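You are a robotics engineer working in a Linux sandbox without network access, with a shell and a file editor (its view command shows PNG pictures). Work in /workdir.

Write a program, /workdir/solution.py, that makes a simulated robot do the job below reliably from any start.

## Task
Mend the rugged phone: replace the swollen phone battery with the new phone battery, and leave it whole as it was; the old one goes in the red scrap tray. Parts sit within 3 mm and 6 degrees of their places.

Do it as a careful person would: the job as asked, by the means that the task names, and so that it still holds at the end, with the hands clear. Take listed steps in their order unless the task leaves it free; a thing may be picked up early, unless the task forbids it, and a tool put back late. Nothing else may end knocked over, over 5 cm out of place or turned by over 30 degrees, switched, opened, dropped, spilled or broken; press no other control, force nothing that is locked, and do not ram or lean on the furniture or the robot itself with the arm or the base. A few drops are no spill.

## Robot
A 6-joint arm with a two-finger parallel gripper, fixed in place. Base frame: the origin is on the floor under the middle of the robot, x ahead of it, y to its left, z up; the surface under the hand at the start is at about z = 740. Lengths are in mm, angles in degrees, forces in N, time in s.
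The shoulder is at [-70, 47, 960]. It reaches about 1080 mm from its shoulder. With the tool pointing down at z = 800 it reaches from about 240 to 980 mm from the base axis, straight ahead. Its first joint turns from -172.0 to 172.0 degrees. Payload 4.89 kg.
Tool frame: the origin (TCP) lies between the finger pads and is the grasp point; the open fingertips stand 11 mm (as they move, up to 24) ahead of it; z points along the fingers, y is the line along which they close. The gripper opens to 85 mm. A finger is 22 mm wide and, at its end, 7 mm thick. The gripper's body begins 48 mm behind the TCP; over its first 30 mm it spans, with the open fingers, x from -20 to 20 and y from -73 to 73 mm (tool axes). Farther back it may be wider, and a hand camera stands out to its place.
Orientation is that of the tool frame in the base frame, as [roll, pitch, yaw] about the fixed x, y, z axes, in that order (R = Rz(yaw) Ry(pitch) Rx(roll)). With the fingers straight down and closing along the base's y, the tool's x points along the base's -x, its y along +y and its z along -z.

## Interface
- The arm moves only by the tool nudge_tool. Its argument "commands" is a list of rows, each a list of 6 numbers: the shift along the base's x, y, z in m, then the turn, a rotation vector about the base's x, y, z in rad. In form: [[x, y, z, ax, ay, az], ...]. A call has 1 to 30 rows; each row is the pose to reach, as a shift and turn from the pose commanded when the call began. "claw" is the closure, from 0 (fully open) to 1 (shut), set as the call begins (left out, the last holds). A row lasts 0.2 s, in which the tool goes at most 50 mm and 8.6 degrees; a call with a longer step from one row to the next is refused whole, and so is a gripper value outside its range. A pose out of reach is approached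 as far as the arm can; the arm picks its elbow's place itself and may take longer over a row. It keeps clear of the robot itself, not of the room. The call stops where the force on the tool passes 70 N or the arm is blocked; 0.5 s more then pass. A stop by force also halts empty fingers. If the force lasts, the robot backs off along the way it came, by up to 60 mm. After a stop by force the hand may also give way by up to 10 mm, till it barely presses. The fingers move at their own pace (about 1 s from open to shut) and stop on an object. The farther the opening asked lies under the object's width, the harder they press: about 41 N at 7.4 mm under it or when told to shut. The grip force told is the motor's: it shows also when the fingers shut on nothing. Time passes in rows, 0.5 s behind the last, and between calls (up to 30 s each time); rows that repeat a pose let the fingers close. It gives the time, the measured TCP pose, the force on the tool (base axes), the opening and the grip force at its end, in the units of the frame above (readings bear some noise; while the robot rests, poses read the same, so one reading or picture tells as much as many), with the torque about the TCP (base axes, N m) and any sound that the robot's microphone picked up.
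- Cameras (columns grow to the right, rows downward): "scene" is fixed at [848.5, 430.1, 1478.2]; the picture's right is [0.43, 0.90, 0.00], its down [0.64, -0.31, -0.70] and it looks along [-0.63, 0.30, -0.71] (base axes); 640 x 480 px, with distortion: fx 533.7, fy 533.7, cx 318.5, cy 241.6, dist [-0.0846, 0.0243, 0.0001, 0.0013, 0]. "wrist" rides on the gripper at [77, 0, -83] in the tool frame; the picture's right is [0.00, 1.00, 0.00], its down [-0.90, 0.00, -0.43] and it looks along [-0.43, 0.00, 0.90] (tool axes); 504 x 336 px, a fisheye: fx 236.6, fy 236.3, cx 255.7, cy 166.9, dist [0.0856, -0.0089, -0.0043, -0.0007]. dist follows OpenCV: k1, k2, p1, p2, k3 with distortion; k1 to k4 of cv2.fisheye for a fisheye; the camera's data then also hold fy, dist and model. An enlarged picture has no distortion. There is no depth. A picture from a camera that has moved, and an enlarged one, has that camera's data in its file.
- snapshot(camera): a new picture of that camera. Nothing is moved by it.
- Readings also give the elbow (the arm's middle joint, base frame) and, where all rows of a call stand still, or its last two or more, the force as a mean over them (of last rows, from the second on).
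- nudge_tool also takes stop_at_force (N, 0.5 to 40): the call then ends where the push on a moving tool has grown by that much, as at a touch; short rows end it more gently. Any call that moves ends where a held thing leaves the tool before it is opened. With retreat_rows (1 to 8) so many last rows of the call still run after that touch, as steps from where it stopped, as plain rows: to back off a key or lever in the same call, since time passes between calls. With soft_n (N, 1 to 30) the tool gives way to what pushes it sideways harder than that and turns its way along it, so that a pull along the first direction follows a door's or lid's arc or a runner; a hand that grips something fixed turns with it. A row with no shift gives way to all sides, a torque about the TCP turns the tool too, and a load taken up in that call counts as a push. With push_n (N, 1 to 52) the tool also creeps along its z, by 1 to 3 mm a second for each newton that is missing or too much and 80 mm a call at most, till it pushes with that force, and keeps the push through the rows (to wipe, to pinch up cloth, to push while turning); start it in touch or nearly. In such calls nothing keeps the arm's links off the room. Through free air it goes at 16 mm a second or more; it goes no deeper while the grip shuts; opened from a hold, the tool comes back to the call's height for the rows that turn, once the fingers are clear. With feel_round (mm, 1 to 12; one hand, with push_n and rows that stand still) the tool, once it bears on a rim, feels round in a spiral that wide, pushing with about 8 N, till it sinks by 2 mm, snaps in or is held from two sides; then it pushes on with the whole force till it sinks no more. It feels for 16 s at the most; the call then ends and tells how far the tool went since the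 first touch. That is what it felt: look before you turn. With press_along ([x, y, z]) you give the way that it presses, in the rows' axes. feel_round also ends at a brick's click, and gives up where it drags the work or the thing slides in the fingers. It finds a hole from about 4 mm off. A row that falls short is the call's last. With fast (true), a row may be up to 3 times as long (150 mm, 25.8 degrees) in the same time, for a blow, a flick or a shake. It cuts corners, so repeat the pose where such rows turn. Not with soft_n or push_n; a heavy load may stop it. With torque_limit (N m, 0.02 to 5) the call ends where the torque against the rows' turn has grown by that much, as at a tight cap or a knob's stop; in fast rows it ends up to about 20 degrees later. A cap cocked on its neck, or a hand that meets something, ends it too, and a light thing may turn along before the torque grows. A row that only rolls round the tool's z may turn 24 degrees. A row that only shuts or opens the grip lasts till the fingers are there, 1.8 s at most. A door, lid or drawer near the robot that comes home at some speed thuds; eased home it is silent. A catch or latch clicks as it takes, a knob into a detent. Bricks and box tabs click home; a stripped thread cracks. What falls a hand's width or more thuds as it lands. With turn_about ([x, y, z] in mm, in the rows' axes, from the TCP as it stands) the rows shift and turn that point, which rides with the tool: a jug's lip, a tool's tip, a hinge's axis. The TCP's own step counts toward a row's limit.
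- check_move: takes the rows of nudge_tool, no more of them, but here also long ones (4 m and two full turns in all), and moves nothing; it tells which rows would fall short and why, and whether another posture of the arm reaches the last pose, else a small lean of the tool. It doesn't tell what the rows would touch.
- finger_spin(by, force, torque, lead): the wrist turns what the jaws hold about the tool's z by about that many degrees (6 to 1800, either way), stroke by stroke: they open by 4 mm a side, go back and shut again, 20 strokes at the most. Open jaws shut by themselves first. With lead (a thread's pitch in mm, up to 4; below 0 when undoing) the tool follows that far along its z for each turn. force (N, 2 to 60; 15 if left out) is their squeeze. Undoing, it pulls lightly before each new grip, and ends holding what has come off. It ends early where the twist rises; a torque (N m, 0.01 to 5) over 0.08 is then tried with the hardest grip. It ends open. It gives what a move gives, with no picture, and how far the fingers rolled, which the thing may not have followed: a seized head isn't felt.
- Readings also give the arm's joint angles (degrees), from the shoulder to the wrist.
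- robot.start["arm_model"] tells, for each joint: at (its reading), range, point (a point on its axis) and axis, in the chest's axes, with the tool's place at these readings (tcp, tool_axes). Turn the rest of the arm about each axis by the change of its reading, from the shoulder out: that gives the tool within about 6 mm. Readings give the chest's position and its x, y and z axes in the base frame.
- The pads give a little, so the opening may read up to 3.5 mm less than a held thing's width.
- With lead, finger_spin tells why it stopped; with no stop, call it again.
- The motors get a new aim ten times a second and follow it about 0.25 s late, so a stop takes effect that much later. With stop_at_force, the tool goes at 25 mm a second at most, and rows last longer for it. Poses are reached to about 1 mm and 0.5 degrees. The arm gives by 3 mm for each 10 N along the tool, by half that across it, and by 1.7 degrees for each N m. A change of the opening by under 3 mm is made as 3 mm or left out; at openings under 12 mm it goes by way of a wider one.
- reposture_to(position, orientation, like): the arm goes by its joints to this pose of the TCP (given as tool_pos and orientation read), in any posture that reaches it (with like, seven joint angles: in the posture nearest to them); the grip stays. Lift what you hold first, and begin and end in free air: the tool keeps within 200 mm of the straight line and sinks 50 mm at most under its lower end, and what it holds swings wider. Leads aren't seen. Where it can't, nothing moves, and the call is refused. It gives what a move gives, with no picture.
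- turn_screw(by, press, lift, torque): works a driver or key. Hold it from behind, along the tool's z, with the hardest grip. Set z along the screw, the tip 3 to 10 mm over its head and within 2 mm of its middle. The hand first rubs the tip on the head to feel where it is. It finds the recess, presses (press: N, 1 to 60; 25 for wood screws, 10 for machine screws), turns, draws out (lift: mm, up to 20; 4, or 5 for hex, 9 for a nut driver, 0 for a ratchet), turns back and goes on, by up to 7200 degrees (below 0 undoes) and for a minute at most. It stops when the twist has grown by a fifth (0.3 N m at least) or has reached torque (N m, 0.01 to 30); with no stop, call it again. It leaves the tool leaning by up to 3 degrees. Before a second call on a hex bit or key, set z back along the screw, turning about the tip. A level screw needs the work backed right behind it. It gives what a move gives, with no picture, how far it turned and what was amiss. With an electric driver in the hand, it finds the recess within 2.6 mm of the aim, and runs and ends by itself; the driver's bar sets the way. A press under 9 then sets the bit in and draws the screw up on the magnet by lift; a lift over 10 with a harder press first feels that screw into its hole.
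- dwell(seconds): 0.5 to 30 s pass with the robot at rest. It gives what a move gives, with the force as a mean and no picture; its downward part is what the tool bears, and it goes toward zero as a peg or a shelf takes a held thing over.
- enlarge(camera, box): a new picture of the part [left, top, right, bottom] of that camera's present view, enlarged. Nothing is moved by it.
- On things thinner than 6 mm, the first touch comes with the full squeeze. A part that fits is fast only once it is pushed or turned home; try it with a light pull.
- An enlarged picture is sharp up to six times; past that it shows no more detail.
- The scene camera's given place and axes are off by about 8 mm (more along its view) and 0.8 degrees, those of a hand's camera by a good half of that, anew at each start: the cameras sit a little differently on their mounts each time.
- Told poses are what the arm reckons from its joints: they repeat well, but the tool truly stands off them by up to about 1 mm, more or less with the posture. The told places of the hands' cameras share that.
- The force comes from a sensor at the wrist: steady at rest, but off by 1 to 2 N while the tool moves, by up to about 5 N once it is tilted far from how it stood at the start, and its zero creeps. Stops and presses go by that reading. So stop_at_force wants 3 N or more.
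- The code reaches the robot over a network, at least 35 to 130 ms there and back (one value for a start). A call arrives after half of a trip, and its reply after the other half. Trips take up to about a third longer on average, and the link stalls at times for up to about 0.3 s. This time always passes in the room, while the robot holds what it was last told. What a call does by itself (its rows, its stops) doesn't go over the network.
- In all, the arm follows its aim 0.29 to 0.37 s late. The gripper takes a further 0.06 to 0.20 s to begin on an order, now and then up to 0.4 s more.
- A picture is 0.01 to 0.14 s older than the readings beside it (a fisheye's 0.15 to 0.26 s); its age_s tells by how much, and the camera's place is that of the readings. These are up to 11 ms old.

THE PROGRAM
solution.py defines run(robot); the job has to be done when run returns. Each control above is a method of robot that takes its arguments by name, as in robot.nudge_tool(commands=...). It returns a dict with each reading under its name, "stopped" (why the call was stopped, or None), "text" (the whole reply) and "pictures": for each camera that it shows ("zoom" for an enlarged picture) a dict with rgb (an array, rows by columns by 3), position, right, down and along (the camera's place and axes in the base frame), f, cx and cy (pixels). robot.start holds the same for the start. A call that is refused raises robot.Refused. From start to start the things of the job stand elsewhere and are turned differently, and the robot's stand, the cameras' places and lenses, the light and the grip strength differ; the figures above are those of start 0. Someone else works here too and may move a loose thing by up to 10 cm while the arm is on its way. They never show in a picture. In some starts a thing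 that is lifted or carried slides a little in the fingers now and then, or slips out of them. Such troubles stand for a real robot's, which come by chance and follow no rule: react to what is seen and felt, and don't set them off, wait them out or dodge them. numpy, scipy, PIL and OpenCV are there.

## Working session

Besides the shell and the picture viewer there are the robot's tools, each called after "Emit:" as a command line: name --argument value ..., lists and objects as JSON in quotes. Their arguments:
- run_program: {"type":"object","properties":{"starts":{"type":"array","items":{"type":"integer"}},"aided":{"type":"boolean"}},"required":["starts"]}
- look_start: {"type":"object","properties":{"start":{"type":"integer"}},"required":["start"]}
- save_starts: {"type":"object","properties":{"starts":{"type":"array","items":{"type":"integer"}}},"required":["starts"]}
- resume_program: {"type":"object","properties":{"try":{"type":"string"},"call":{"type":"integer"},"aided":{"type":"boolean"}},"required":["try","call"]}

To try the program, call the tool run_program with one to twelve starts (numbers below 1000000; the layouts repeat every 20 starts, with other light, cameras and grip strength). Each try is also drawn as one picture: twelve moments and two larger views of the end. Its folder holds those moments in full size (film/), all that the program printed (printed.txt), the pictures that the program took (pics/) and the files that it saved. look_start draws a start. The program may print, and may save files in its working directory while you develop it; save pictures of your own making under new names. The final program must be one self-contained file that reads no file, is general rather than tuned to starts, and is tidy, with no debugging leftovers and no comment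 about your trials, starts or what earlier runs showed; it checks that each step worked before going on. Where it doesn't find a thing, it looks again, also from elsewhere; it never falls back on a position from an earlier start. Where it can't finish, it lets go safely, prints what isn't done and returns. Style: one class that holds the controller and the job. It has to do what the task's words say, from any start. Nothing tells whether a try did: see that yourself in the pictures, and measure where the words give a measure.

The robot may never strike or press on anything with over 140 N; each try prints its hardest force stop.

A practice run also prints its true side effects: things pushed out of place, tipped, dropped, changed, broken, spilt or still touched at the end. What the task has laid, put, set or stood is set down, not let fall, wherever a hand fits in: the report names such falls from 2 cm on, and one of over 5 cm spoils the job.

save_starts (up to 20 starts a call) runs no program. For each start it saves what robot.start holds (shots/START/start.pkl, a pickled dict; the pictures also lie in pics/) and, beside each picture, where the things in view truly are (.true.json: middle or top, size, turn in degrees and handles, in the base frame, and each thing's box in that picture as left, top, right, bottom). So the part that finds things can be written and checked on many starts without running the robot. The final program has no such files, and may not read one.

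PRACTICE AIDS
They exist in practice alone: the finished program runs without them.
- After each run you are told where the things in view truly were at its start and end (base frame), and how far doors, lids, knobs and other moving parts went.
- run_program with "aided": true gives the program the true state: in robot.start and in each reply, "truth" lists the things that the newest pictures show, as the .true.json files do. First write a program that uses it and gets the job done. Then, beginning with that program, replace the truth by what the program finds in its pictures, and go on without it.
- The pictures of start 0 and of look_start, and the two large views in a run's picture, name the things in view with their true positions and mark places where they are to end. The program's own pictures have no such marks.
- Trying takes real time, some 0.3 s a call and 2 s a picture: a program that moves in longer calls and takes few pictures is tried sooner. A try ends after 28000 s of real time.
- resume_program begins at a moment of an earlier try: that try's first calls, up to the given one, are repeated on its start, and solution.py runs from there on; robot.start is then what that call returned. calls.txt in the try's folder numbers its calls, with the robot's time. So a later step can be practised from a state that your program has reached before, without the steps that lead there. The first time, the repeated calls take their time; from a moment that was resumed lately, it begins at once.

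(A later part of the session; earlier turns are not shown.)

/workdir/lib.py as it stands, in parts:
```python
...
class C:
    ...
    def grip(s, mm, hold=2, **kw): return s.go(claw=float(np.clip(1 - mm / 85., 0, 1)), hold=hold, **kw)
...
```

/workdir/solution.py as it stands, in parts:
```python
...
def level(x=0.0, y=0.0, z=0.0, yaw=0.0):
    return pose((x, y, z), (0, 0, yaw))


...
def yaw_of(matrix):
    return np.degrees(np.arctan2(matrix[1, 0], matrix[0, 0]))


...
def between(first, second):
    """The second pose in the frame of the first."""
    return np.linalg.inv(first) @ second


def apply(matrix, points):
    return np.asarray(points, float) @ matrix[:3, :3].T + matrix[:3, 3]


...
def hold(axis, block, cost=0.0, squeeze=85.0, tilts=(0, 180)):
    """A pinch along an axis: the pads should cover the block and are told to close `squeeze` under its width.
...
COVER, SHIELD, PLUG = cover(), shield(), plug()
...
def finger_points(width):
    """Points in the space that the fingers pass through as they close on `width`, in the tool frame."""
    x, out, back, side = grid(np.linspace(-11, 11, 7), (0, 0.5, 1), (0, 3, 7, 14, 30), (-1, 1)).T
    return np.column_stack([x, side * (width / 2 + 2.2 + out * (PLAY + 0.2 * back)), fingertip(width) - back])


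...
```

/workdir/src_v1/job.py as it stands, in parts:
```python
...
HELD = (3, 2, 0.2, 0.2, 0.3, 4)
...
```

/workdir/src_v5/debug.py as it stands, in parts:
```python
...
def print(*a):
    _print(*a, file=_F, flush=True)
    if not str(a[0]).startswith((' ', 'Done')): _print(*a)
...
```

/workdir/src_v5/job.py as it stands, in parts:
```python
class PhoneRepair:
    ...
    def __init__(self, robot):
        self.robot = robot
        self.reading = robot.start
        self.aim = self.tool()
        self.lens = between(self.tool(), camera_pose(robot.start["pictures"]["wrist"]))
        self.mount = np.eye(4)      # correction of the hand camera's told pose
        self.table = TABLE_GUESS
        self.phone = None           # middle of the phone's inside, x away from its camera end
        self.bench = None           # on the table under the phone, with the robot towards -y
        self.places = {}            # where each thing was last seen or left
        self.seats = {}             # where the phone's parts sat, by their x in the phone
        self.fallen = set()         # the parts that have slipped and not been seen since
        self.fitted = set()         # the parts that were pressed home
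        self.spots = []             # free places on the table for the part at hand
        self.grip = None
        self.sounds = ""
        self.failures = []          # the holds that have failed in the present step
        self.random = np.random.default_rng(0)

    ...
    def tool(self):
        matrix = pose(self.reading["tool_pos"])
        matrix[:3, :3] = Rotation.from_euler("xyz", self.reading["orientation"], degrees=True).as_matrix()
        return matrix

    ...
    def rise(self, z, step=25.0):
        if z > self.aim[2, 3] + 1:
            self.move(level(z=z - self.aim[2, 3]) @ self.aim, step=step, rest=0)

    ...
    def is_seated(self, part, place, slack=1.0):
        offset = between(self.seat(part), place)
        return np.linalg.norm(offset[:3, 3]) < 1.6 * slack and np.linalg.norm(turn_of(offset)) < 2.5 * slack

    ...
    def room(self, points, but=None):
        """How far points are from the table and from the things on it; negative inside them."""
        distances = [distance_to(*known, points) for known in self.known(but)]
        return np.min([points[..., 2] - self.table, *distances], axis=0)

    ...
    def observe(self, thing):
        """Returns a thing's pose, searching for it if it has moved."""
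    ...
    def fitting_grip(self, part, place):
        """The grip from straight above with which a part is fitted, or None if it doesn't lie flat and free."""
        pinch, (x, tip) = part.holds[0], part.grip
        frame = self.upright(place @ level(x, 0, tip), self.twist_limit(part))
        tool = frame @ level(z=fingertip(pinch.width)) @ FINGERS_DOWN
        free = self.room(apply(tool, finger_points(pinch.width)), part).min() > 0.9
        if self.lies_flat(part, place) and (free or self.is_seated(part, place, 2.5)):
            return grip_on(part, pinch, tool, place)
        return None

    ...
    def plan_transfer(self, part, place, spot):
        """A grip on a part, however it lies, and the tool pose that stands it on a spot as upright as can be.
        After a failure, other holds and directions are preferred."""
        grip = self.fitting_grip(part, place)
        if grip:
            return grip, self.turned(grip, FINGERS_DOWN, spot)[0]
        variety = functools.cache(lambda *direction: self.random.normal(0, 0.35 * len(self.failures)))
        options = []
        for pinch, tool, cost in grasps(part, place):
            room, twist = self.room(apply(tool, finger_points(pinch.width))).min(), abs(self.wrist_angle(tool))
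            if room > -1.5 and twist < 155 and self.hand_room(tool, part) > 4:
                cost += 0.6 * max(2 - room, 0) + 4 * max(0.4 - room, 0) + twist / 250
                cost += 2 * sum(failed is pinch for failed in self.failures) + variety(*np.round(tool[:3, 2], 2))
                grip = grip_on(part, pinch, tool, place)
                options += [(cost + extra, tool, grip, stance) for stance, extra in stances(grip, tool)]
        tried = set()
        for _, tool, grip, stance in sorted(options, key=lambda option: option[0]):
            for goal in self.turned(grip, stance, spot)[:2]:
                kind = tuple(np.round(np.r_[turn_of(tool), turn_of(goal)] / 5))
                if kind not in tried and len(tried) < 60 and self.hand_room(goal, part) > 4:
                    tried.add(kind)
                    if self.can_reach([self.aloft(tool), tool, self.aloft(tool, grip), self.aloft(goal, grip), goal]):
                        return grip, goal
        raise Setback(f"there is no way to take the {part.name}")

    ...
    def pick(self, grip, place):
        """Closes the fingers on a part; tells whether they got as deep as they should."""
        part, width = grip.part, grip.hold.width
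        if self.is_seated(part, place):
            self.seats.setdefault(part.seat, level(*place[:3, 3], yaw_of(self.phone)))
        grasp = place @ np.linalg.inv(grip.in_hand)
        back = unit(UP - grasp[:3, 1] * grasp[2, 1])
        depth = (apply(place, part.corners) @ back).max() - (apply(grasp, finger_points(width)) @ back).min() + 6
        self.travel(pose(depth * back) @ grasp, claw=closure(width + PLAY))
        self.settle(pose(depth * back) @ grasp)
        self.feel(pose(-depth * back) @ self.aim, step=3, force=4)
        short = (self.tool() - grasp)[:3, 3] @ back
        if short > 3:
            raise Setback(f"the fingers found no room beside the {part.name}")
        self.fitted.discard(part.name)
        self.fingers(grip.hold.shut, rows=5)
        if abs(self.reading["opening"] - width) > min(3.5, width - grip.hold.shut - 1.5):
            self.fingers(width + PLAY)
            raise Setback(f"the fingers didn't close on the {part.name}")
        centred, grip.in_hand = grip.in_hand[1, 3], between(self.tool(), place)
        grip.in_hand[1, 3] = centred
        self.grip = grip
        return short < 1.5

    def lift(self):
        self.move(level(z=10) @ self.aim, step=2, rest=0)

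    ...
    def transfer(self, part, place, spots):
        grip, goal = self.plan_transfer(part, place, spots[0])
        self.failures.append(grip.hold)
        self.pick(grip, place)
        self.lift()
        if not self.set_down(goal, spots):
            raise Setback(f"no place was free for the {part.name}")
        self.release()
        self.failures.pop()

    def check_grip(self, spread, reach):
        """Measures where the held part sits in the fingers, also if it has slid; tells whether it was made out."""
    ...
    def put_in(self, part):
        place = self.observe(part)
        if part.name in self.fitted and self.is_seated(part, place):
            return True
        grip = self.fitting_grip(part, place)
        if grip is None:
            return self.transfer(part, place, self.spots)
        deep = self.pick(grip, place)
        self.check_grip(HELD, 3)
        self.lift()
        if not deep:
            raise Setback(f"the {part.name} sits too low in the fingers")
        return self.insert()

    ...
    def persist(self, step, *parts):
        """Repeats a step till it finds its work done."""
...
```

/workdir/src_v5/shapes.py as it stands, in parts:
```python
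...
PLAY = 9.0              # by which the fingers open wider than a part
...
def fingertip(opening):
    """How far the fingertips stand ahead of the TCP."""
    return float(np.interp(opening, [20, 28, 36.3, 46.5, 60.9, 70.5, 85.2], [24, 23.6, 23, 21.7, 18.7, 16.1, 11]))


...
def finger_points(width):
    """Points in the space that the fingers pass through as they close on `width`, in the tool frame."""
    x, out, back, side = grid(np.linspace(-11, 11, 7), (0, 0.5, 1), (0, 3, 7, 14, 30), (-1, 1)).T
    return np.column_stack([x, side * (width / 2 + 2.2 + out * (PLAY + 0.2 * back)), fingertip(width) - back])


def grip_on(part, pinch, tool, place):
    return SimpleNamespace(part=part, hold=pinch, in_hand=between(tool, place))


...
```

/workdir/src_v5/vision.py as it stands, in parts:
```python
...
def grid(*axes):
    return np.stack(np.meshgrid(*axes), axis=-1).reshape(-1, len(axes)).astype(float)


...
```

```bash
cd /workdir && cat src/vision.py src/vision2.py
```

```text
"""Replaces the swollen battery of a rugged phone.

The back cover, the connector shield and the battery connector come off and are parked on bare table. The swollen
battery goes into the scrap tray, the new one into the phone, and the parts go back in reverse order. Things are
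found by fitting their edges to the hand camera's pictures. Each step is repeated till a look shows it done, and a
part that has been moved or has slipped out of the fingers is searched for, stood upright and taken again.
"""
import functools
import itertools
from types import SimpleNamespace

import cv2
import numpy as np
from scipy.spatial.transform import Rotation

# ---------------------------------------------------------------------------------------------
# Poses are 4 x 4 matrices; lengths are in mm and angles in degrees.
# ---------------------------------------------------------------------------------------------


def pose(position=(0, 0, 0), turn=(0, 0, 0)):
    """The pose with this position and rotation vector."""
    matrix = np.eye(4)
    matrix[:3, :3] = Rotation.from_rotvec(turn, degrees=True).as_matrix()
    matrix[:3, 3] = position
    return matrix


def level(x=0.0, y=0.0, z=0.0, yaw=0.0):
    return pose((x, y, z), (0, 0, yaw))


def turn_of(matrix):
    return Rotation.from_matrix(matrix[:3, :3]).as_rotvec(degrees=True)


def yaw_of(matrix):
    return np.degrees(np.arctan2(matrix[1, 0], matrix[0, 0]))


def tilt_of(matrix):
    return np.degrees(np.arccos(np.clip(matrix[2, 2], -1, 1)))


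def between(first, second):
    """The second pose in the frame of the first."""
    return np.linalg.inv(first) @ second


def apply(matrix, points):
    return np.asarray(points, float) @ matrix[:3, :3].T + matrix[:3, 3]


def wrap(angle):
    return (angle + 180) % 360 - 180


def unit(vectors):
    return vectors / np.maximum(np.linalg.norm(vectors, axis=-1, keepdims=True), 1e-9)


def swing(start, end):
    """The smallest turn that takes one direction into another."""
    axis = np.cross(start, end) + (1e-7, 0, 0)
    return pose(turn=unit(axis) * np.degrees(np.arctan2(np.linalg.norm(axis), np.dot(start, end))))


def grid(*axes):
    return np.stack(np.meshgrid(*axes), axis=-1).reshape(-1, len(axes)).astype(float)


# ---------------------------------------------------------------------------------------------
# Shapes. A block is (x0, x1, y0, y1, z0, z1). A table of edges has one row for each edge point:
# its place, the normal of its face, the outward direction in that face, the colour in which the
# inside exceeds the outside (zero for any contrast), and a radius if it shows only as a silhouette.
# ---------------------------------------------------------------------------------------------

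UP = np.array([0.0, 0.0, 1.0])
WARM = np.array([0.707, 0.0, -0.707])
GREEN = np.array([-0.707, 0.707, 0.0])
LIGHT = np.full(3, 0.577)
ANY = np.zeros(3)


def line(start, end, z, colour, gap, radius=0.0):
    """A straight edge whose inside is on the left."""
    start, end = np.array(start, float), np.array(end, float)
    count = max(2, round(np.linalg.norm(end - start) / gap))
    dx, dy = unit(end - start)
    return np.array([[*(start + (end - start) * (i + 0.5) / count), z, *UP, dy, -dx, 0, *colour, radius]
                     for i in range(count)])


def box(x0, x1, y0, y1, z, colour, gap, radius=0.0, corner=0.5, sides="SENW"):
    ends = {"S": ((x0 + corner, y0), (x1 - corner, y0)), "E": ((x1, y0 + corner), (x1, y1 - corner)),
            "N": ((x1 - corner, y1), (x0 + corner, y1)), "W": ((x0, y1 - corner), (x0, y0 + corner))}
    return np.vstack([line(*ends[side], z, colour, gap, radius) for side in sides])


def ring(x, y, r, z, colour, count, radius=0.0):
    angles = np.linspace(0, 2 * np.pi, count, endpoint=False)
    return np.array([[x + r * c, y + r * s, z, *UP, c, s, 0, *colour, radius]
                     for c, s in zip(np.cos(angles), np.sin(angles))])


def moved(edges, frame):
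    turn = frame[:3, :3].T
    return np.column_stack([apply(frame, edges[:, :3]), edges[:, 3:6] @ turn, edges[:, 6:9] @ turn, edges[:, 9:]])


def silhouette(block, colour, gap, radius):
    """The edges of all faces of a rounded block."""
    low, high = np.array(block[::2], float), np.array(block[1::2], float)
    tables = []
    for turn in ((0, 0, 0), (180, 0, 0), (90, 0, 0), (-90, 0, 0), (0, 90, 0), (0, -90, 0)):
        frame = pose((low + high) / 2, turn)
        a, b, c = np.abs(((high - low) / 2 - radius) @ frame[:3, :3])
        sides = "SN" * int(a > 1) + "EW" * int(b > 1)
        tables.append(moved(box(-a, a, -b, b, c, colour, gap, radius, sides=sides), frame))
    return np.vstack(tables)


def shape(*tables, blocks=()):
    """Edges, and the blocks that may hide them."""
    return SimpleNamespace(edges=np.vstack(tables), blocks=blocks)


def showing(model, eye):
    """The edge points of a shape that show from `eye`, their directions as seen from there, and their colours."""
    points, faces, normals, colours, radius = np.split(model.edges, [3, 6, 9, 12], axis=1)
    along, to_eye, rounded = np.cross(faces, normals), unit(eye - points), radius[:, 0] > 0
    outward = unit(np.cross(along, to_eye))
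    points = points + radius * outward
    facing = (faces * to_eye).sum(1)
    keep = np.where(rounded, (facing > 0) & ((faces * outward).sum(1) > -0.05), facing > 0.25)
    start = points + 0.5 * np.where(rounded[:, None], outward, faces)
    for block in model.blocks:
        ends = (np.reshape(block, (3, 2)) + [0.1, -0.1] - start[..., None]) / (to_eye[..., None] + 1e-9)
        keep &= np.maximum(ends.min(2).max(1), 0) > ends.max(2).min(1)
    return points[keep], along[keep], outward[keep], colours[keep]


#SHAPES

# ---------------------------------------------------------------------------------------------
# Vision. A view is an undistorted picture with the pose of its camera.
# ---------------------------------------------------------------------------------------------


def camera_pose(picture):
    matrix = pose(picture["position"])
    matrix[:3, :3] = Rotation.from_matrix(np.column_stack([picture[k] for k in ("right", "down", "along")])).as_matrix()
    return matrix


def project(view, points):
    local = (points - view.camera[:3, 3]) @ view.camera[:3, :3]
    return view.f * local[..., :2] / np.maximum(local[..., 2:], 1.0) + view.centre


def in_sight(view, points):
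    """Which points lie inside the picture and aren't behind a finger."""
    pixels = project(view, points)
    seen = np.all((pixels > 2) & (pixels < np.array(view.rgb.shape[1::-1]) - 3), axis=-1)
    if view.tool is not None:
        to_tool, tip = np.linalg.inv(view.tool), fingertip(view.opening)
        eye = apply(to_tool, view.camera[:3, 3])
        ray = apply(to_tool, points) - eye
        for face in (12.0, -12.0):
            share = (face - eye[0]) / np.minimum(ray[..., 0], -1e-6)
            y, z = np.abs(eye[1] + share * ray[..., 1]), eye[2] + share * ray[..., 2]
            finger = (y > view.opening / 2 + 0.8) & (y < view.opening / 2 + 12 + 1.3 * (tip - z))
            seen &= ~((share < 1) & (z < tip + 1) & (finger | (z < -45)))
    return seen


def sample(view, points, blur):
    """The colours at a 2-D array of points, smoothed over `blur` pixels."""
    pixels = project(view, points).astype(np.float32)
    image = cv2.GaussianBlur(view.rgb, (0, 0), max(blur, 0.4))
    return cv2.remap(image, pixels[..., 0], pixels[..., 1], cv2.INTER_LINEAR, borderMode=cv2.BORDER_REPLICATE)


def pixel_size(view, point):
    return float((point - view.camera[:3, 3]) @ view.camera[:3, 2]) / view.f


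def plan(view, frame, half, cell):
    """The picture as seen from straight above the frame's xy plane, and where it is valid."""
    x, y = np.meshgrid(np.arange(-half[0], half[0] + cell / 2, cell), np.arange(-half[1], half[1] + cell / 2, cell))
    points = apply(frame, np.dstack([x, y, np.zeros_like(x)]))
    return sample(view, points, 0.5 * cell / max(pixel_size(view, frame[:3, 3]), 0.01)), in_sight(view, points)


def edge_hits(view, model, place, reach):
    """Looks across each visible edge of a shape for the strongest fitting step in colour."""
    edges = showing(model, apply(np.linalg.inv(place), view.camera[:3, 3]))
    keep = in_sight(view, apply(place, edges[0]))
    if keep.sum() < 8:
        return None
    points, along, outward, colours = (column[keep] for column in edges)
    size = pixel_size(view, apply(place, points.mean(0)))
    step = max(reach / 10, 0.5 * size)
    count = max(4, round(reach / step))
    across = np.arange(-count - 3, count + 4) * step
    strip = points[:, None] + across[None, :, None] * outward[:, None]
    strip = np.concatenate([strip + shift * max(step, 1.5 * size) * along[:, None] for shift in (-1, 0, 1)])
    profile = sample(view, apply(place, strip), 0.8 * step / size).reshape(3, len(points), -1, 3).mean(0)
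    drop = profile[:, :-4] - profile[:, 4:]
    strength = np.where(colours.any(1)[:, None], np.einsum("nsc,nc->ns", drop, colours), np.linalg.norm(drop, axis=2))
    offsets = across[3:-3]
    left, middle, right = strength[:, :-2], strength[:, 1:-1], strength[:, 2:]
    peaks = middle * (middle >= left) * (middle >= right)
    best = (np.sqrt(np.maximum(peaks, 0)) * (1 - 0.4 * (offsets / offsets[-1]) ** 2)).argmax(1)
    left, middle, right, peaks = (a[np.arange(len(points)), best] for a in (left, middle, right, peaks))
    offset = offsets[best] + step * np.clip(0.5 * (left - right) / np.minimum(left - 2 * middle + right, -1e-6), -1, 1)
    tangent = project(view, apply(place, points + along)) - project(view, apply(place, points))
    return SimpleNamespace(view=view, points=points, normal=unit(tangent)[:, ::-1] * [1, -1], size=size,
                           pixels=project(view, apply(place, points + offset[:, None] * outward)),
                           weight=np.clip((peaks - 5) / 12, 0, 1), unseen=len(keep) - len(points))


def misses(sightings, place):
    """How far, in mm, a shape's edges lie from the steps that were found."""
    return np.concatenate([((project(s.view, apply(place, s.points)) - s.pixels) * s.normal).sum(1) * s.size
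                           for s in sightings])


def robust_fit(errors, weight, start, spread, scale):
    """Gauss-Newton with Cauchy weights; `spread` tells how far each parameter may be from zero."""
    values, pull = np.array(start, float), np.diag(np.asarray(spread, float) ** -2)
    for _ in range(4):
        error = errors(values)
        slope = np.column_stack([(errors(values + 0.01 * axis) - error) / 0.01 for axis in np.eye(len(values))])
        trust = weight / (1 + (error / scale) ** 2) ** 2 / (3 * scale) ** 2
        values -= np.linalg.solve(slope.T @ (slope * trust[:, None]) + pull, slope.T @ (trust * error) + pull @ values)
    return values


def fit(views, model, guess, spread, reach=3.0):
    """Fits a shape near `guess`. The score is the share of its visible edge points that the pictures confirm;
    it is never much better than that of the worst picture."""
    def placed(change):
        return guess @ pose(change[:3], change[3:])

    values = np.zeros(6)
    finest = max(0.45, 2.5 * pixel_size(views[0], guess[:3, 3]))
    for span in np.geomspace(max(reach, finest), finest, 5):
        sightings = [edge_hits(view, model, placed(values), span) for view in views]
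        sightings = [sighting for sighting in sightings if sighting]
        if not sightings:
            return SimpleNamespace(place=guess, score=0.0, count=0, sightings=[])
        weight = np.concatenate([sighting.weight for sighting in sightings])
        values = robust_fit(lambda trial: misses(sightings, placed(trial)), weight, values, spread, 0.45 * span)
    place = placed(values)
    agreed = np.array([s.weight @ (np.abs(misses([s], place)) < 0.5 * finest) for s in sightings])
    seen = np.array([len(s.weight) for s in sightings])
    count = max(seen.sum(), (seen.sum() + sum(s.unseen for s in sightings)) / 2)
    return SimpleNamespace(place=place, score=min(agreed.sum() / count, (agreed / seen).min() + 0.12), count=count,
                           sightings=sightings)


def candidates(view, model, frame, half, cell, stances, count):
    """Where a shape's edges show best within `half` of a frame. Each stance is tried at all turns about the
    frame's z; its `count` best poses are returned, those that explain the most edge first."""
    outlines = []
    for stance in stances:
        points, along, _, colours = showing(model, apply(np.linalg.inv(stance), 1e3 * UP))
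        points, along = apply(stance, points)[:, :2], along @ stance[:3, :3].T
        keep = []
        for index in np.flatnonzero(np.hypot(along[:, 0], along[:, 1]) > 0.3):
            if np.all(np.linalg.norm(points[keep] - points[index], axis=1) > 1.8 * cell):
                keep.append(index)
        headings = np.degrees(np.arctan2(-along[keep, 0], along[keep, 1]))
        outlines.append((points[keep], headings, [*map(tuple, colours[keep])]))
    extent = max(np.linalg.norm(outline[0], axis=1).max() for outline in outlines)
    margin, width = int(extent / cell) + 2, 2 * int(half / cell) + 1
    image, valid = plan(view, frame, [(width // 2 + margin) * cell] * 2, cell)
    image = cv2.GaussianBlur(image, (0, 0), 0.9)
    valid = cv2.erode(valid.astype(np.float32), np.ones((3, 3)))
    gx, gy = (cv2.Sobel(image, cv2.CV_32F, *order) / 4 for order in ((1, 0), (0, 1)))

    @functools.cache
    def answer(colour, sector):
        c, s = np.float32(np.cos(sector * np.pi / 8)), np.float32(np.sin(sector * np.pi / 8))
        across, along = -(c * gx + s * gy), c * gy - s * gx
        across, along = (g @ np.float32(colour) if any(colour) else np.linalg.norm(g, axis=2) for g in (across, along))
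        contrast = np.maximum(across - 1.5 * np.abs(along), 0)
        return cv2.dilate(np.uint16(100 * valid * contrast / (contrast + 8)), np.ones((2, 2)))

    found = []
    for stance, (points, headings, colours) in zip(stances, outlines):
        best, best_yaw = np.zeros((2, width, width), np.uint16)
        for yaw in range(0, 360, min(10, int(np.degrees(2 * cell / extent)))):
            shifts = np.round(points @ level(yaw=yaw)[:2, :2].T / cell).astype(int) + margin
            sectors = np.round((headings + yaw) / 22.5).astype(int) % 16
            total = np.zeros_like(best)
            for (dx, dy), colour, sector in zip(shifts.tolist(), colours, sectors.tolist()):
                total += answer(colour, sector)[dy:dy + width, dx:dx + width]
            best_yaw[total > best] = yaw
            best = np.maximum(best, total)
        for _ in range(count):
            row, column = np.unravel_index(best.argmax(), best.shape)
            if best[row, column] > 15 * len(points):
                shift = level((column - width // 2) * cell, (row - width // 2) * cell, 0, float(best_yaw[row, column]))
                found.append((float(best[row, column]) - 35 * len(points), frame @ shift @ stance))
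            cv2.circle(best, (int(column), int(row)), int(0.4 * extent / cell) + 1, 0, -1)
    return [place for _, place in sorted(found, key=lambda item: -item[0])]


def lettering_match(view, thing, place):
    """How well the lettering on a plate's nearer face agrees with the picture."""
    face, cell, half = place @ level(z=thing.height), 0.15, (10.5, 4.5)
    if between(face, view.camera)[2, 3] < 0:
        face = face @ pose((0, 0, -1), (0, 180, 0))
    grey = plan(view, face, half, cell)[0].mean(2)
    ink = np.zeros_like(grey)
    cv2.polylines(ink, [np.int32(np.round((np.array(s) + half) / cell)) for s in thing.lettering], False, -1.0, 4)
    grey, ink = (cv2.GaussianBlur(a, (0, 0), 1.5) - cv2.GaussianBlur(a, (0, 0), 7) for a in (grey, ink))
    return float(cv2.matchTemplate(grey, ink[6:-6, 6:-6], cv2.TM_CCOEFF_NORMED).max())


def likeness(view, thing, place):
    """How well the lettering or the colour that marks a thing out shows where it should; 1 is enough."""
    if thing.lettering:
        return lettering_match(view, thing, place) / 0.55
    if thing.tint:
        points, colour = thing.tint
        return float(np.median(sample(view, apply(place, points[None]), 1)[0] @ colour) / 12)
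    return 1.0


def identify(views, thing, model, guess, spread, reach=3.0):
    """Fits a thing near `guess` and tells it from look-alikes; its lettering shows which way round it lies."""
    found = fit(views, model, guess, spread, reach)
    ways = [found.place, found.place @ level(yaw=180)] if thing.lettering else [found.place]
    matches = [max(likeness(view, thing, way) for view in views) for way in ways]
    if matches[-1] > matches[0]:
        found = fit(views, model, ways[-1], spread, 1.5)
    found.score *= np.clip(max(matches), 0, 1)
    return found


def level_fits(view, thing, frame, half):
    """The likely poses of a thing that lies about level within `half` of a frame, the best first."""
    cell, top = float(np.clip(thing.extent / 28, 0.8, 3)), np.median(thing.marks.edges[:, 2])
    places = candidates(view, thing.marks, frame @ level(z=top), half, cell, [level(z=-top)], 5)
    fits = [fit([view], thing.marks, place, ROUGHLY, 2.5 * cell) for place in places]
    return sorted((found for found in fits if found.score > 0.4), key=lambda found: -found.score)


def fallen_fits(views, thing, centre, half, room):
    """The poses, however turned, in which the views agree on a thing within `half` of a point, the best first.
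    `room` tells how far points are from the thing's surroundings, on which it has to rest."""
    def evidence(found):
        return found.count * (found.score - 0.5)

    def landed(place, eye):
        steps = np.arange(-40, 40)[:, None] * unit(apply(place, thing.middle) - eye)
        free = room(apply(place, outside) + steps[:, None]).min(1) > -1
        return pose(steps[free.argmin()]) @ place

    outside = thing.hull.edges[:, :3]
    index = np.arange(150) + 0.5
    heights, angles = 1 - index / 75, index * np.pi * (3 - np.sqrt(5))
    sides = np.column_stack([*(np.sqrt(1 - heights ** 2) * [np.cos(angles), np.sin(angles)]), heights])
    stances = [swing(side, UP) @ pose(-thing.middle) for side in sides if thing.shows(side[2])]
    cell = float(np.clip(thing.extent / 24, 0.8, 3))
    fits = []
    for view in views:
        eye = view.camera[:3, 3]
        frame = pose(centre) @ swing(UP, eye - centre)
        rough = []
        for place in candidates(view, thing.hull, frame, half, cell, stances, 2)[:24]:
            middle = apply(place, thing.middle)
            place = pose(middle) @ swing(eye - centre, eye - middle) @ pose(-middle) @ place
            rough.append(fit([view], thing.hull, landed(place, eye), ANYHOW, 2.5 * cell))
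        for guess in sorted(rough, key=evidence)[-8:]:
            found = identify(views, thing, thing.hull, fit(views, thing.hull, guess.place, ANYHOW, 7).place, ANYHOW, 2)
            if -4 < room(apply(found.place, outside)).min() < 14:
                fits.append(found)
    return sorted(fits, key=evidence, reverse=True)


def adjust(sightings, guess, height_spread):
    """The correction of the camera's mounting and the level pose of a shape that explain all its sightings."""
    def errors(values):
        for sighting in sightings:
            sighting.view.camera = sighting.view.told @ pose(values[:3], values[3:6])
        return misses(sightings, guess @ level(*values[6:]))

    values = np.zeros(10)
    for scale in (20, 5, 1, 0.4):
        values = robust_fit(errors, np.concatenate([sighting.weight for sighting in sightings]), values,
                            (10, 10, 10, 1, 1, 1, 30, 30, height_spread, 5), scale)
    if np.median(np.abs(errors(values))) > 0.4:
        raise Setback("the views of the phone don't agree")
    return pose(values[:3], values[3:6]), guess @ level(*values[6:])


def bare_table(view, frame, half, cell):
    """Which cells around the frame show nothing but the table top."""
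    image, valid = plan(view, frame, half, cell)
    image = np.log(cv2.GaussianBlur(image, (0, 0), 0.8) + 10)
    light = image.mean(2)
    tint = image - light[..., None]
    off_colour = np.linalg.norm(tint - np.median(tint[valid], axis=0), axis=2) > 0.11
    off_light = np.abs(light - np.median(light[valid])) > 0.55
    uneven = cv2.morphologyEx(light, cv2.MORPH_GRADIENT, np.ones((3, 3))) > 0.1
    return valid & ~(off_colour | off_light | uneven)
```

```bash
cd /workdir && python3 build.py d && python3 t15.py > /tmp/t15_old.txt 2>&1; python3 - <<'E'
import re
p='/workdir/src/shapes.py'; s=open(p).read()
old=s[s.index("    x, out, back, side = grid(np.linspace(-11, 11, 7)"):s.index("def grip_on")]
new='''    x, out, back, side = grid(np.linspace(-11, 11, 7), np.linspace(0, 1, 4), (0, 3, 5, 10, 18, 30), (-1, 1)).T
    thickness = np.where(np.abs(x) < 8, np.interp(back, [3, 5, 10], [7, 12.3, 14.5]), 7)
    y = width / 2 + 2.2 + out * (PLAY / 2 + thickness - 2.5)
    return np.column_stack([x, side * y, fingertip(width) - back])


'''
s=s.replace(old,new); open(p,'w').write(s)
E
python3 build.py d && python3 t15.py > /tmp/t15_new.txt 2>&1; paste -d'\n' /tmp/t15_old.txt /tmp/t15_new.txt | cut -c1-190; cat vt.py | head -30
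```

```text
connector [-60 -83 -10 179   0 173] 2.1s ax 0 cov 1.00 room 1.9 grasp [ 0.  0. 83.] goal [ 0.  0. 90.] up [ 0.01  0.01 -1.  ] fall 0.0
connector [-60 -83 -10 179   0 173] 2.5s ax 0 cov 1.00 room 1.9 grasp [ 0.  0. 83.] goal [ 0.  0. 90.] up [ 0.01  0.01 -1.  ] fall 0.0
connector [-70 -38  -7  31  -6  14] 1.5s ax 1 cov 0.39 room 1.9 grasp [31. -0. 18.] goal [0. 7. 0.] up [0. 0. 1.] fall 0.0
connector [-70 -38  -7  31  -6  14] 1.7s ax 1 cov 0.39 room 1.9 grasp [31. -0. 18.] goal [0. 7. 0.] up [0. 0. 1.] fall 0.0
connector [-22 -73 -10 180   0  75] 2.3s ax 1 cov 0.78 room 1.8 grasp [-0. -0. 75.] goal [-0. -0.  0.] up [ 0.01  0.01 -1.  ] fall 0.0
connector [-22 -73 -10 180   0  75] 2.8s ax 1 cov 0.78 room 1.8 grasp [-0. -0. 75.] goal [-0. -0.  0.] up [ 0.01  0.01 -1.  ] fall 0.0
connector [-58 -47  -8  29  21 -15] 1.0s ax 1 cov 0.64 room 1.4 grasp [ 27.   0. -26.] goal [  0. -24.  -0.] up [-0.  0.  1.] fall 0.0
connector [-58 -47  -8  29  21 -15] 1.6s ax 1 cov 0.64 room 1.4 grasp [ 27.   0. -26.] goal [  0. -24.  -0.] up [-0.  0.  1.] fall 0.0
connector [-185  -98   -9  180    0 -126] 2.9s ax 1 cov 0.39 room 2.2 grasp [  0. -37.  54.] goal [ 0. 52.  0.] up [ 1.    0.   -0.03] fall 0.3
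connector [-185  -98   -9  180    0 -126] 4.7s ax 1 cov 0.39 room 2.2 grasp [  0. -37.  54.] goal [ 0. 52.  0.] up [ 1.    0.   -0.03] fall 0.3
connector [-88 -79  -3 167  -1 178] 3.1s ax 1 cov 0.42 room 0.4 grasp [ 16. -36. -12.] goal [ 0. 51.  0.] up [ 1.    0.   -0.03] fall 0.1
connector [-88 -79  -3 167  -1 178] 3.1s ax 1 cov 0.42 room 0.4 grasp [ 16. -36. -12.] goal [ 0. 51.  0.] up [ 1.    0.   -0.03] fall 0.1
connector [-41 -67  -2  47 -51 -62] 1.1s ax 1 cov 0.39 room 2.1 grasp [ 28.  -8. -27.] goal [ 0. 52.  0.] up [0. 0. 1.] fall 0.7
connector [-41 -67  -2  47 -51 -62] 1.2s ax 1 cov 0.39 room 2.1 grasp [ 28.  -8. -27.] goal [ 0. 52.  0.] up [0. 0. 1.] fall 0.7
connector [-159  -89  -12    0  -74  -15] 1.3s ax 1 cov 0.53 room 2.1 grasp [  0. -37. -15.] goal [ 0. 37.  0.] up [-0.  0.  1.] fall 0.0
connector [-159  -89  -12    0  -74  -15] 1.6s ax 1 cov 0.53 room 2.1 grasp [  0. -37. -15.] goal [ 0. 37.  0.] up [-0.  0.  1.] fall 0.0
connector [ -25 -115  -10  180    0    0] 2.8s ax 1 cov 0.39 room 2.0 grasp [  0. -37. 180.] goal [ 0. 51.  0.] up [ 1.    0.   -0.03] fall 0.2
connector [ -25 -115  -10  180    0    0] 3.7s ax 1 cov 0.39 room 2.0 grasp [  0. -37. 180.] goal [ 0. 51.  0.] up [ 1.    0.   -0.03] fall 0.2
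battery c [ -73  -71  -12 -179   -1 -163] 1.2s ax 1 cov 0.33 room -0.5 grasp [   2.   55. -162.] goal [  0. -34.  -0.] up [ 1. -0.  0.] fall 1.1
battery c [ -73  -71  -12 -179   -1 -163] 1.6s ax 0 cov 0.92 room 1.4 grasp [  1.   0. 107.] goal [ 1.  0. 90.] up [ 0.02 -0.02 -1.  ] fall -0.0
battery c [ -1 -33   4   4  -2  57] 1.8s ax 1 cov 0.67 room 1.7 grasp [ 4. -9. 56.] goal [ 0. -7. -0.] up [-0.  0.  1.] fall 0.0
battery c [ -1 -33   4   4  -2  57] 2.3s ax 1 cov 0.67 room 1.7 grasp [ 4. -9. 56.] goal [ 0. -7. -0.] up [-0.  0.  1.] fall 0.0
battery c [ 195 -102  -12  180   -1 -104] 1.7s ax 1 cov 0.33 room 2.2 grasp [  0. -18.  76.] goal [ 0. 54.  0.] up [ 0.96  0.   -0.28] fall 1.1
battery c [ 195 -102  -12  180   -1 -104] 2.1s ax 1 cov 0.33 room 2.2 grasp [  0. -18.  76.] goal [ 0. 54.  0.] up [ 0.96  0.   -0.28] fall 1.1
battery c [ 42 -67 -22   0   0 -27] 0.9s ax 0 cov 1.00 room 0.7 grasp [ 0. -9. 63.] goal [ 0. -9. 90.] up [-0.  0.  1.] fall 0.0
battery c [ 42 -67 -22   0   0 -27] 1.0s ax 0 cov 1.00 room 1.1 grasp [ 0.  0. 63.] goal [ 0.  0. 90.] up [-0. -0.  1.] fall 0.0
battery c [ 32 -79 -13  90   0 124] 1.7s ax 2 cov 0.61 room 2.2 grasp [  0.  46. 124.] goal [  0. -28. -90.] up [ 0.96  0.28 -0.  ] fall 0.1
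battery c [ 32 -79 -13  90   0 124] 1.6s ax 2 cov 0.61 room 2.2 grasp [  0.  46. 124.] goal [  0. -28. -90.] up [ 0.96  0.28 -0.  ] fall 0.1
battery c [ 48 -63 -16 179 -88   7] 1.0s ax 2 cov 0.69 room 1.6 grasp [ 2. -0. 97.] goal [ 0. -0. 90.] up [ 1. -0. -0.] fall 0.0
battery c [ 48 -63 -16 179 -88   7] 1.1s ax 2 cov 0.69 room 1.7 grasp [ 2. -0. 97.] goal [ 0. -0. 90.] up [ 1. -0. -0.] fall 0.0
battery c [ 20 -34   2 -13  -1   4] 1.6s ax 1 cov 0.50 room 2.2 grasp [-13.   0.   4.] goal [0. 1. 0.] up [-0.  0.  1.] fall 0.0
battery c [ 20 -34   2 -13  -1   4] 1.9s ax 1 cov 0.50 room 2.2 grasp [-13.   0.   4.] goal [0. 1. 0.] up [-0.  0.  1.] fall 0.0
battery c [  32  -75  -12 -179   -2 -149] 1.3s ax 1 cov 0.33 room 0.8 grasp [ -1. -18.  31.] goal [ 0. 54.  0.] up [ 0.96  0.   -0.28] fall 0.0
battery c [  32  -75  -12 -179   -2 -149] 1.5s ax 1 cov 0.33 room 0.3 grasp [ -1. -27.  31.] goal [ 0. 45.  0.] up [ 0.96  0.   -0.28] fall 0.0
battery c [  -3  -69  -13   91    0 -161] 1.5s ax 2 cov 0.33 room -0.9 grasp [ -1. -37.  19.] goal [ 0. 53. 90.] up [ 1. -0.  0.] fall 1.0
battery c [  -3  -69  -13   91    0 -161] 1.8s ax 2 cov 0.31 room -0.9 grasp [ -1. -27.  19.] goal [ 0. 54. 90.] up [0.99 0.14 0.  ] fall 0.0
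battery c [ -25 -115  -16    0  -90    0] 2.0s ax 1 cov 0.36 room 2.2 grasp [  0. -28.   0.] goal [ 0. 46.  0.] up [0.28 0.   0.96] fall 0.5
battery c [ -25 -115  -16    0  -90    0] 2.2s ax 1 cov 0.36 room 2.2 grasp [  0. -28.   0.] goal [ 0. 46.  0.] up [0.28 0.   0.96] fall 0.5
battery c [ -25 -115  -16    0  -90   90] 2.0s ax 1 cov 0.36 room 2.2 grasp [  0. -28.  90.] goal [ 0. 46.  0.] up [0.28 0.   0.96] fall 0.5
battery c [ -25 -115  -16    0  -90   90] 2.3s ax 1 cov 0.36 room 2.2 grasp [  0. -28.  90.] goal [ 0. 46.  0.] up [0.28 0.   0.96] fall 0.5
battery c [ -25 -115  -12  180    0    0] 1.7s ax 1 cov 0.36 room 2.1 grasp [-0. 55. -0.] goal [  0. -19.  -0.] up [ 0.96 -0.   -0.28] fall 0.0
battery c [ -25 -115  -12  180    0    0] 2.0s ax 1 cov 0.36 room 2.1 grasp [-0. 55. -0.] goal [  0. -19.  -0.] up [ 0.96 -0.   -0.28] fall 0.0
battery c [ 20   5  10 180   0  30] 1.5s ax 1 cov 0.36 room 2.1 grasp [-0. 55. 30.] goal [  0. -19.  -0.] up [ 0.96 -0.   -0.28] fall 0.0
battery c [ 20   5  10 180   0  30] 2.0s ax 1 cov 0.36 room 2.1 grasp [-0. 55. 30.] goal [  0. -19.  -0.] up [ 0.96 -0.   -0.28] fall 0.0
battery c [20  5  9 90  0 30] 2.0s ax 2 cov 0.50 room 2.2 grasp [-0. 55. 30.] goal [  0. -27.  90.] up [ 0.99  0.14 -0.  ] fall 0.0
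battery c [20  5  9 90  0 30] 2.4s ax 2 cov 0.50 room 2.2 grasp [-0. 55. 30.] goal [  0. -27.  90.] up [ 0.99  0.14 -0.  ] fall 0.0
new batte [26 69 -8  3 21 98] 1.1s ax 1 cov 1.00 room 2.2 grasp [ 3. 18. 98.] goal [ 0. -2. -0.] up [-0.  0.  1.] fall 0.5
new batte [26 69 -8  3 21 98] 1.5s ax 1 cov 1.00 room 2.2 grasp [ 3. 18. 98.] goal [ 0. -2. -0.] up [-0.  0.  1.] fall 0.5
new batte [ 31  71 -15 -17   0   2] 1.1s ax 0 cov 1.00 room 2.2 grasp [ 0. 18. 92.] goal [ 0.  1. 90.] up [-0. -0.  1.] fall 0.2
new batte [ 31  71 -15 -17   0   2] 1.9s ax 0 cov 1.00 room 2.2 grasp [ 0. 18. 92.] goal [ 0.  1. 90.] up [-0. -0.  1.] fall 0.2
new batte [34 36  3 -4  1 15] 1.5s ax 1 cov 1.00 room 2.2 grasp [-4.  0. 15.] goal [ 0. -1. -0.] up [0. 0. 1.] fall 0.2
new batte [34 36  3 -4  1 15] 1.8s ax 1 cov 1.00 room 2.2 grasp [-4.  0. 15.] goal [ 0. -1. -0.] up [0. 0. 1.] fall 0.2
new batte [ -7  90 -22   0   0 -13] 0.0s ax 1 cov 1.00 room 1.0 grasp [ -0.  -0. -13.] goal [ 0. -0.  0.] up [ 0. -0.  1.] fall 0.0
new batte [ -7  90 -22   0   0 -13] 1.1s ax 0 cov 1.00 room 1.5 grasp [ 0.  0. 77.] goal [ 0.  0. 90.] up [-0. -0.  1.] fall 0.0
new batte [141  11   1   4   4  22] 1.2s ax 0 cov 1.00 room 2.2 grasp [  4.  -0. 112.] goal [ 0.  4. 90.] up [-0. -0.  1.] fall 0.7
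new batte [141  11   1   4   4  22] 1.5s ax 0 cov 1.00 room 2.2 grasp [  4.  -0. 112.] goal [ 0.  4. 90.] up [-0. -0.  1.] fall 0.7
new batte [178   7  -7  -2  18   0] 1.2s ax 1 cov 1.00 room 2.2 grasp [-2. 18. -0.] goal [0. 0. 0.] up [-0.  0.  1.] fall 0.0
new batte [178   7  -7  -2  18   0] 1.3s ax 1 cov 1.00 room 0.7 grasp [-2. 18. -0.] goal [0. 0. 0.] up [-0.  0.  1.] fall 0.0
new batte [-13  14   3   3   0 -11] 1.2s ax 1 cov 1.00 room 1.3 grasp [  3.   0. -11.] goal [ 0. -0. -0.] up [0. 0. 1.] fall 0.0
new batte [-13  14   3   3   0 -11] 1.5s ax 1 cov 1.00 room 1.3 grasp [  3.   0. -11.] goal [ 0. -0. -0.] up [0. 0. 1.] fall 0.0
back cove [-130   31   -8  -23    0   25] 1.2s ax 1 cov 1.00 room 1.5 grasp [-23.   0.  26.] goal [ 0. -0. -0.] up [-0.  0.  1.] fall 0.0
back cove [-130   31   -8  -23    0   25] 1.5s ax 1 cov 1.00 room 1.5 grasp [-23.   0.  26.] goal [ 0. -0. -0.] up [-0.  0.  1.] fall 0.0
back cove [-171   48  -10  -20    0    7] 1.3s ax 1 cov 1.00 room 1.5 grasp [-20.   0.   7.] goal [ 0. -0. -0.] up [-0.  0.  1.] fall 0.0
back cove [-171   48  -10  -20    0    7] 1.6s ax 1 cov 1.00 room 1.5 grasp [-20.   0.   7.] goal [ 0. -0. -0.] up [-0.  0.  1.] fall 0.0
back cove [-49  20   8   3   4   2] 1.4s ax 1 cov 0.83 room 2.2 grasp [3. 0. 2.] goal [ 0. -4. -0.] up [-0.  0.  1.] fall 0.0
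back cove [-49  20   8   3   4   2] 1.6s ax 1 cov 0.83 room 2.2 grasp [3. 0. 2.] goal [ 0. -4. -0.] up [-0.  0.  1.] fall 0.0
import json, glob, sys, time, pickle, os
R_=lambda n: open('/workdir/src/%s.py'%n).read(); exec(R_('vision').replace('#SHAPES',R_('shapes'))+R_('vision2')+(R_('job') if os.environ.get('JOB') else ''))
cv2.setNumThreads(1)
np.set_printoptions(suppress=True,precision=2,linewidth=200)
def p6(T): return np.r_[T[:3,3],Rotation.from_matrix(T[:3,:3]).as_euler('xyz',degrees=True)]
def draw(v,r,W=400,crop=None):
    im=v.rgb[:,:,::-1].astype(np.uint8); o=np.zeros(2); k=W/im.shape[1]
    if crop is not None:
        c=project(v,crop[0]); h=crop[1]/pixel_size(v,crop[0]); o=c-h; k=W/(2*h)
    im=cv2.warpAffine(im,np.array([[k,0,-o[0]*k],[0,k,-o[1]*k]]),(W,W),flags=cv2.INTER_CUBIC)
    for s in (r.sightings if r is not None else []):
        if s.view is not v: continue
        for u,w,e in zip(project(v,apply(r.place,s.points)),s.weight,misses([s],r.place)):
            cv2.circle(im,tuple(np.round((u-o)*k*16).astype(int)),18,(0,255,0) if w>.5 and abs(e)<max(.22,1.25*s.size) else (255,0,255),-1,cv2.LINE_AA,4)
    return im
def sheet(ims,n,out='/workdir/v/m.png'):
    H=max(i.shape[0] for i in ims); ims=[np.pad(i,((0,H-i.shape[0]),(0,0),(0,0))) for i in ims]
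    while len(ims)%n: ims.append(ims[0]*0)
    cv2.imwrite(out,np.vstack([np.hstack(ims[i:i+n]) for i in range(0,len(ims),n)]))
def loadlog(d):
    d=d if os.path.isdir(d) else "/workdir/runs/%03d_start%s"%(int(d.split(":")[0]),d.split(":")[1])
    V,L=pickle.load(open(d+'/log.pkl','rb'))
    return {n:SimpleNamespace(**{**v,'rgb':cv2.imdecode(v['rgb'],1).astype(np.float32),'n':n}) for n,v in V.items()},L
NAMED={t.name:t for t in THINGS}
```

```bash
cd /workdir && python3 - <<'E'
p='/workdir/src/job.py'; s=open(p).read()
def rep(a,b):
    global s
    assert s.count(a)==1,(a,s.count(a)); s=s.replace(a,b)
rep("""        self.failures = []          # the holds that have failed in the present step
""","""        self.failures = []          # the holds that were tried on the part at hand, so far in vain
""")
rep("""        free = self.room(apply(tool, finger_points(pinch.width)), part).min() > 0.9
""","""        free = len(self.failures) < 2 and self.room(apply(tool, finger_points(pinch.width)), part).min() > 0.9
""")
rep("""                cost += 2 * sum(failed is pinch for failed in self.failures) + variety(*np.round(tool[:3, 2], 2))
""","""                cost += 2 * sum(failed is pinch for failed in self.failures) ** 2 + variety(*np.round(tool[:3, 2], 2))
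""")
rep("""        part, width = grip.part, grip.hold.width
        if self.is_seated(part, place):
""","""        part, width = grip.part, grip.hold.width
        self.failures.append(grip.hold)
        if self.is_seated(part, place):
""")
rep("""        self.failures.append(grip.hold)
        self.pick(grip, place)
        self.lift()
""","""        self.pick(grip, place)
        self.lift()
""")
rep("        self.failures.pop()\n","        self.failures.clear()\n")
rep("""        deep = self.pick(grip, place)
        self.check_grip(HELD, 3)
""","""        deep = self.pick(grip, place)
        self.failures.clear()
        self.check_grip(HELD, 3)
""")
open(p,'w').write(s)
E
cat > src/inject3.py <<'E'
def hook(j):
    rng=np.random.default_rng(int(abs(j.robot.start['pictures']['scene']['position'][0])*1000))
    def crowd(part):
        place=j.observe(part); gap=rng.uniform(6,19); yaw=rng.choice([0,0,25,-25])
        local=between(j.bench,place); side=-np.sign(local[1,1])
        spot=level(*place[:2,3],j.table,yaw_of(place))@level(0,side*(part.high[1]+gap))@level(yaw=yaw)@level(0,side*(36+abs(yaw)*.1))
        print('CROWD',part.name,'gap %.1f'%gap,yaw)
        j.failures=[]; j.transfer(COVER,j.observe(COVER),[spot])
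    def run():
        j.persist(j.calibrate); j.persist(j.take_out,COVER)
        SHIELD.parking=(-150,-115); j.persist(j.take_out,SHIELD); PLUG.parking=(40,-115); j.persist(j.take_out,PLUG)
        crowd(PLUG); j.persist(j.put_in,PLUG); print('PLUG IN')
        crowd(SHIELD); j.persist(j.put_in,SHIELD); print('SHIELD IN'); j.persist(j.put_in,COVER); j.rise(j.table+140)
    j.run=run
E
python3 build.py d inject3 && python3 -c "import ast;ast.parse(open('solution.py').read())"
```

```text
(no output)
```

Emit:
run_program --starts '[1,2,3,4,6,9]' --aided true

```text
start 1: the program ran to its end; ended at 470 s after 325 calls; force stops 0; side effects: none; picture: runs/028_start1/film.png
truly, at the start (base frame, mm): new phone battery middle [132.0, 659.0, 744.0], turned -83.0 degrees; phone back cover middle [310.0, 545.0, 776.0], turned 0.0 degrees; red scrap tray top [535.0, 560.0, 744.0], turned 0.0 degrees; scrap tray middle [535.0, 560.0, 751.0], turned 0.0 degrees
truly, at the end (base frame, mm): new phone battery middle [132.0, 659.0, 744.0], turned -83.0 degrees; phone back cover middle [310.0, 545.0, 776.0], turned 0.0 degrees; red scrap tray top [535.0, 560.0, 744.0], turned 0.0 degrees; scrap tray middle [535.0, 560.0, 751.0], turned 0.0 degrees; leaflet middle [315.0, 854.0, 873.0], turned -7.0 degrees; speed controller middle [735.0, 520.0, 744.0], turned 0.0 degrees; flight controller middle [735.0, 610.0, 744.0], turned 0.0 degrees
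CROWD battery connector gap 12.0 -25
PLUG IN
CROWD connector shield gap 15.8 0
Trying again: the connector shield didn't go in.
SHIELD IN

start 2: the program ran to its end; ended at 399 s after 262 calls; force stops 0; side effects: none; picture: runs/028_start2/film.png
truly, at the start (base frame, mm): new phone battery middle [266.0, 631.0, 744.0], turned 173.0 degrees; phone back cover middle [260.0, 545.0, 776.0], turned 0.0 degrees; red scrap tray top [485.0, 560.0, 744.0], turned 0.0 degrees
truly, at the end (base frame, mm): new phone battery middle [266.0, 631.0, 744.0], turned 173.0 degrees; phone back cover middle [260.0, 545.0, 776.0], turned 0.0 degrees; red scrap tray top [485.0, 560.0, 744.0], turned 0.0 degrees; scrap tray middle [485.0, 560.0, 751.0], turned 0.0 degrees; leaflet middle [301.0, 802.0, 873.0], turned -2.0 degrees; speed controller middle [685.0, 520.0, 744.0], turned 0.0 degrees; flight controller middle [685.0, 610.0, 744.0], turned 0.0 degrees
CROWD battery connector gap 17.5 25
PLUG IN
CROWD connector shield gap 16.5 0
SHIELD IN

start 3: the program ran to its end; ended at 443 s after 290 calls; force stops 0; side effects: none; picture: runs/028_start3/film.png
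truly, at the start (base frame, mm): new phone battery middle [-6.0, 434.0, 744.0], turned -150.0 degrees; phone back cover middle [210.0, 545.0, 776.0], turned 0.0 degrees; red scrap tray top [435.0, 560.0, 744.0], turned 0.0 degrees; scrap tray middle [435.0, 560.0, 751.0], turned 0.0 degrees; speed controller middle [635.0, 520.0, 744.0], turned 0.0 degrees; motor arm middle [756.0, 512.0, 757.0], turned -178.0 degrees
truly, at the end (base frame, mm): new phone battery middle [-6.0, 434.0, 744.0], turned -150.0 degrees; phone back cover middle [210.0, 545.0, 776.0], turned 0.0 degrees; red scrap tray top [435.0, 560.0, 744.0], turned 0.0 degrees; scrap tray middle [435.0, 560.0, 751.0], turned 0.0 degrees; leaflet middle [86.0, 789.0, 873.0], turned 16.0 degrees; speed controller middle [635.0, 520.0, 744.0], turned 0.0 degrees; flight controller middle [635.0, 610.0, 744.0], turned 0.0 degrees
CROWD battery connector gap 11.0 -25
PLUG IN
CROWD connector shield gap 6.2 -25
SHIELD IN

start 4: the program ran to its end; ended at 387 s after 260 calls; force stops 0; side effects: none; picture: runs/028_start4/film.png
truly, at the start (base frame, mm): new phone battery middle [25.0, 783.0, 744.0], turned -123.0 degrees; phone back cover middle [210.0, 695.0, 776.0], turned 0.0 degrees; red scrap tray top [435.0, 710.0, 744.0], turned 0.0 degrees; scrap tray middle [435.0, 710.0, 751.0], turned 0.0 degrees
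truly, at the end (base frame, mm): new phone battery middle [25.0, 783.0, 744.0], turned -123.0 degrees; phone back cover middle [210.0, 695.0, 776.0], turned 0.0 degrees; red scrap tray top [435.0, 710.0, 744.0], turned 0.0 degrees; scrap tray middle [435.0, 710.0, 751.0], turned 0.0 degrees; leaflet middle [318.0, 989.0, 873.0], turned 7.0 degrees; speed controller middle [635.0, 670.0, 744.0], turned 0.0 degrees; flight controller middle [635.0, 760.0, 744.0], turned 0.0 degrees
CROWD battery connector gap 18.9 25
PLUG IN
CROWD connector shield gap 11.7 0
SHIELD IN

start 6: the program ran to its end; ended at 380 s after 252 calls; force stops 0; side effects: none; picture: runs/028_start6/film.png
truly, at the start (base frame, mm): new phone battery middle [416.0, 485.0, 744.0], turned -16.0 degrees; phone back cover middle [605.0, 308.0, 776.0], turned -45.0 degrees; red scrap tray top [774.0, 159.0, 744.0], turned -45.0 degrees
truly, at the end (base frame, mm): new phone battery middle [416.0, 485.0, 744.0], turned -16.0 degrees; phone back cover middle [605.0, 308.0, 776.0], turned -45.0 degrees; red scrap tray top [774.0, 159.0, 744.0], turned -45.0 degrees; scrap tray middle [774.0, 159.0, 751.0], turned -45.0 degrees; leaflet middle [839.0, 517.0, 873.0], turned -42.0 degrees; speed controller middle [887.0, -11.0, 744.0], turned -45.0 degrees; flight controller middle [951.0, 53.0, 744.0], turned -45.0 degrees
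CROWD battery connector gap 10.8 0
PLUG IN
CROWD connector shield gap 15.3 0
SHIELD IN

start 9: the program ran to its end; ended at 387 s after 252 calls; force stops 0; side effects: none; picture: runs/028_start9/film.png
truly, at the start (base frame, mm): new phone battery middle [-15.0, 580.0, 744.0], turned 176.0 degrees; phone back cover middle [210.0, 645.0, 776.0], turned 0.0 degrees; red scrap tray top [435.0, 660.0, 744.0], turned 0.0 degrees
truly, at the end (base frame, mm): new phone battery middle [-15.0, 580.0, 744.0], turned 176.0 degrees; phone back cover middle [210.0, 645.0, 776.0], turned 0.0 degrees; red scrap tray top [435.0, 660.0, 744.0], turned 0.0 degrees; scrap tray middle [435.0, 660.0, 751.0], turned 0.0 degrees; leaflet middle [133.0, 919.0, 873.0], turned -2.0 degrees; speed controller middle [635.0, 620.0, 744.0], turned 0.0 degrees; flight controller middle [635.0, 710.0, 744.0], turned 0.0 degrees
CROWD battery connector gap 12.4 0
PLUG IN
CROWD connector shield gap 16.8 0
SHIELD IN
```

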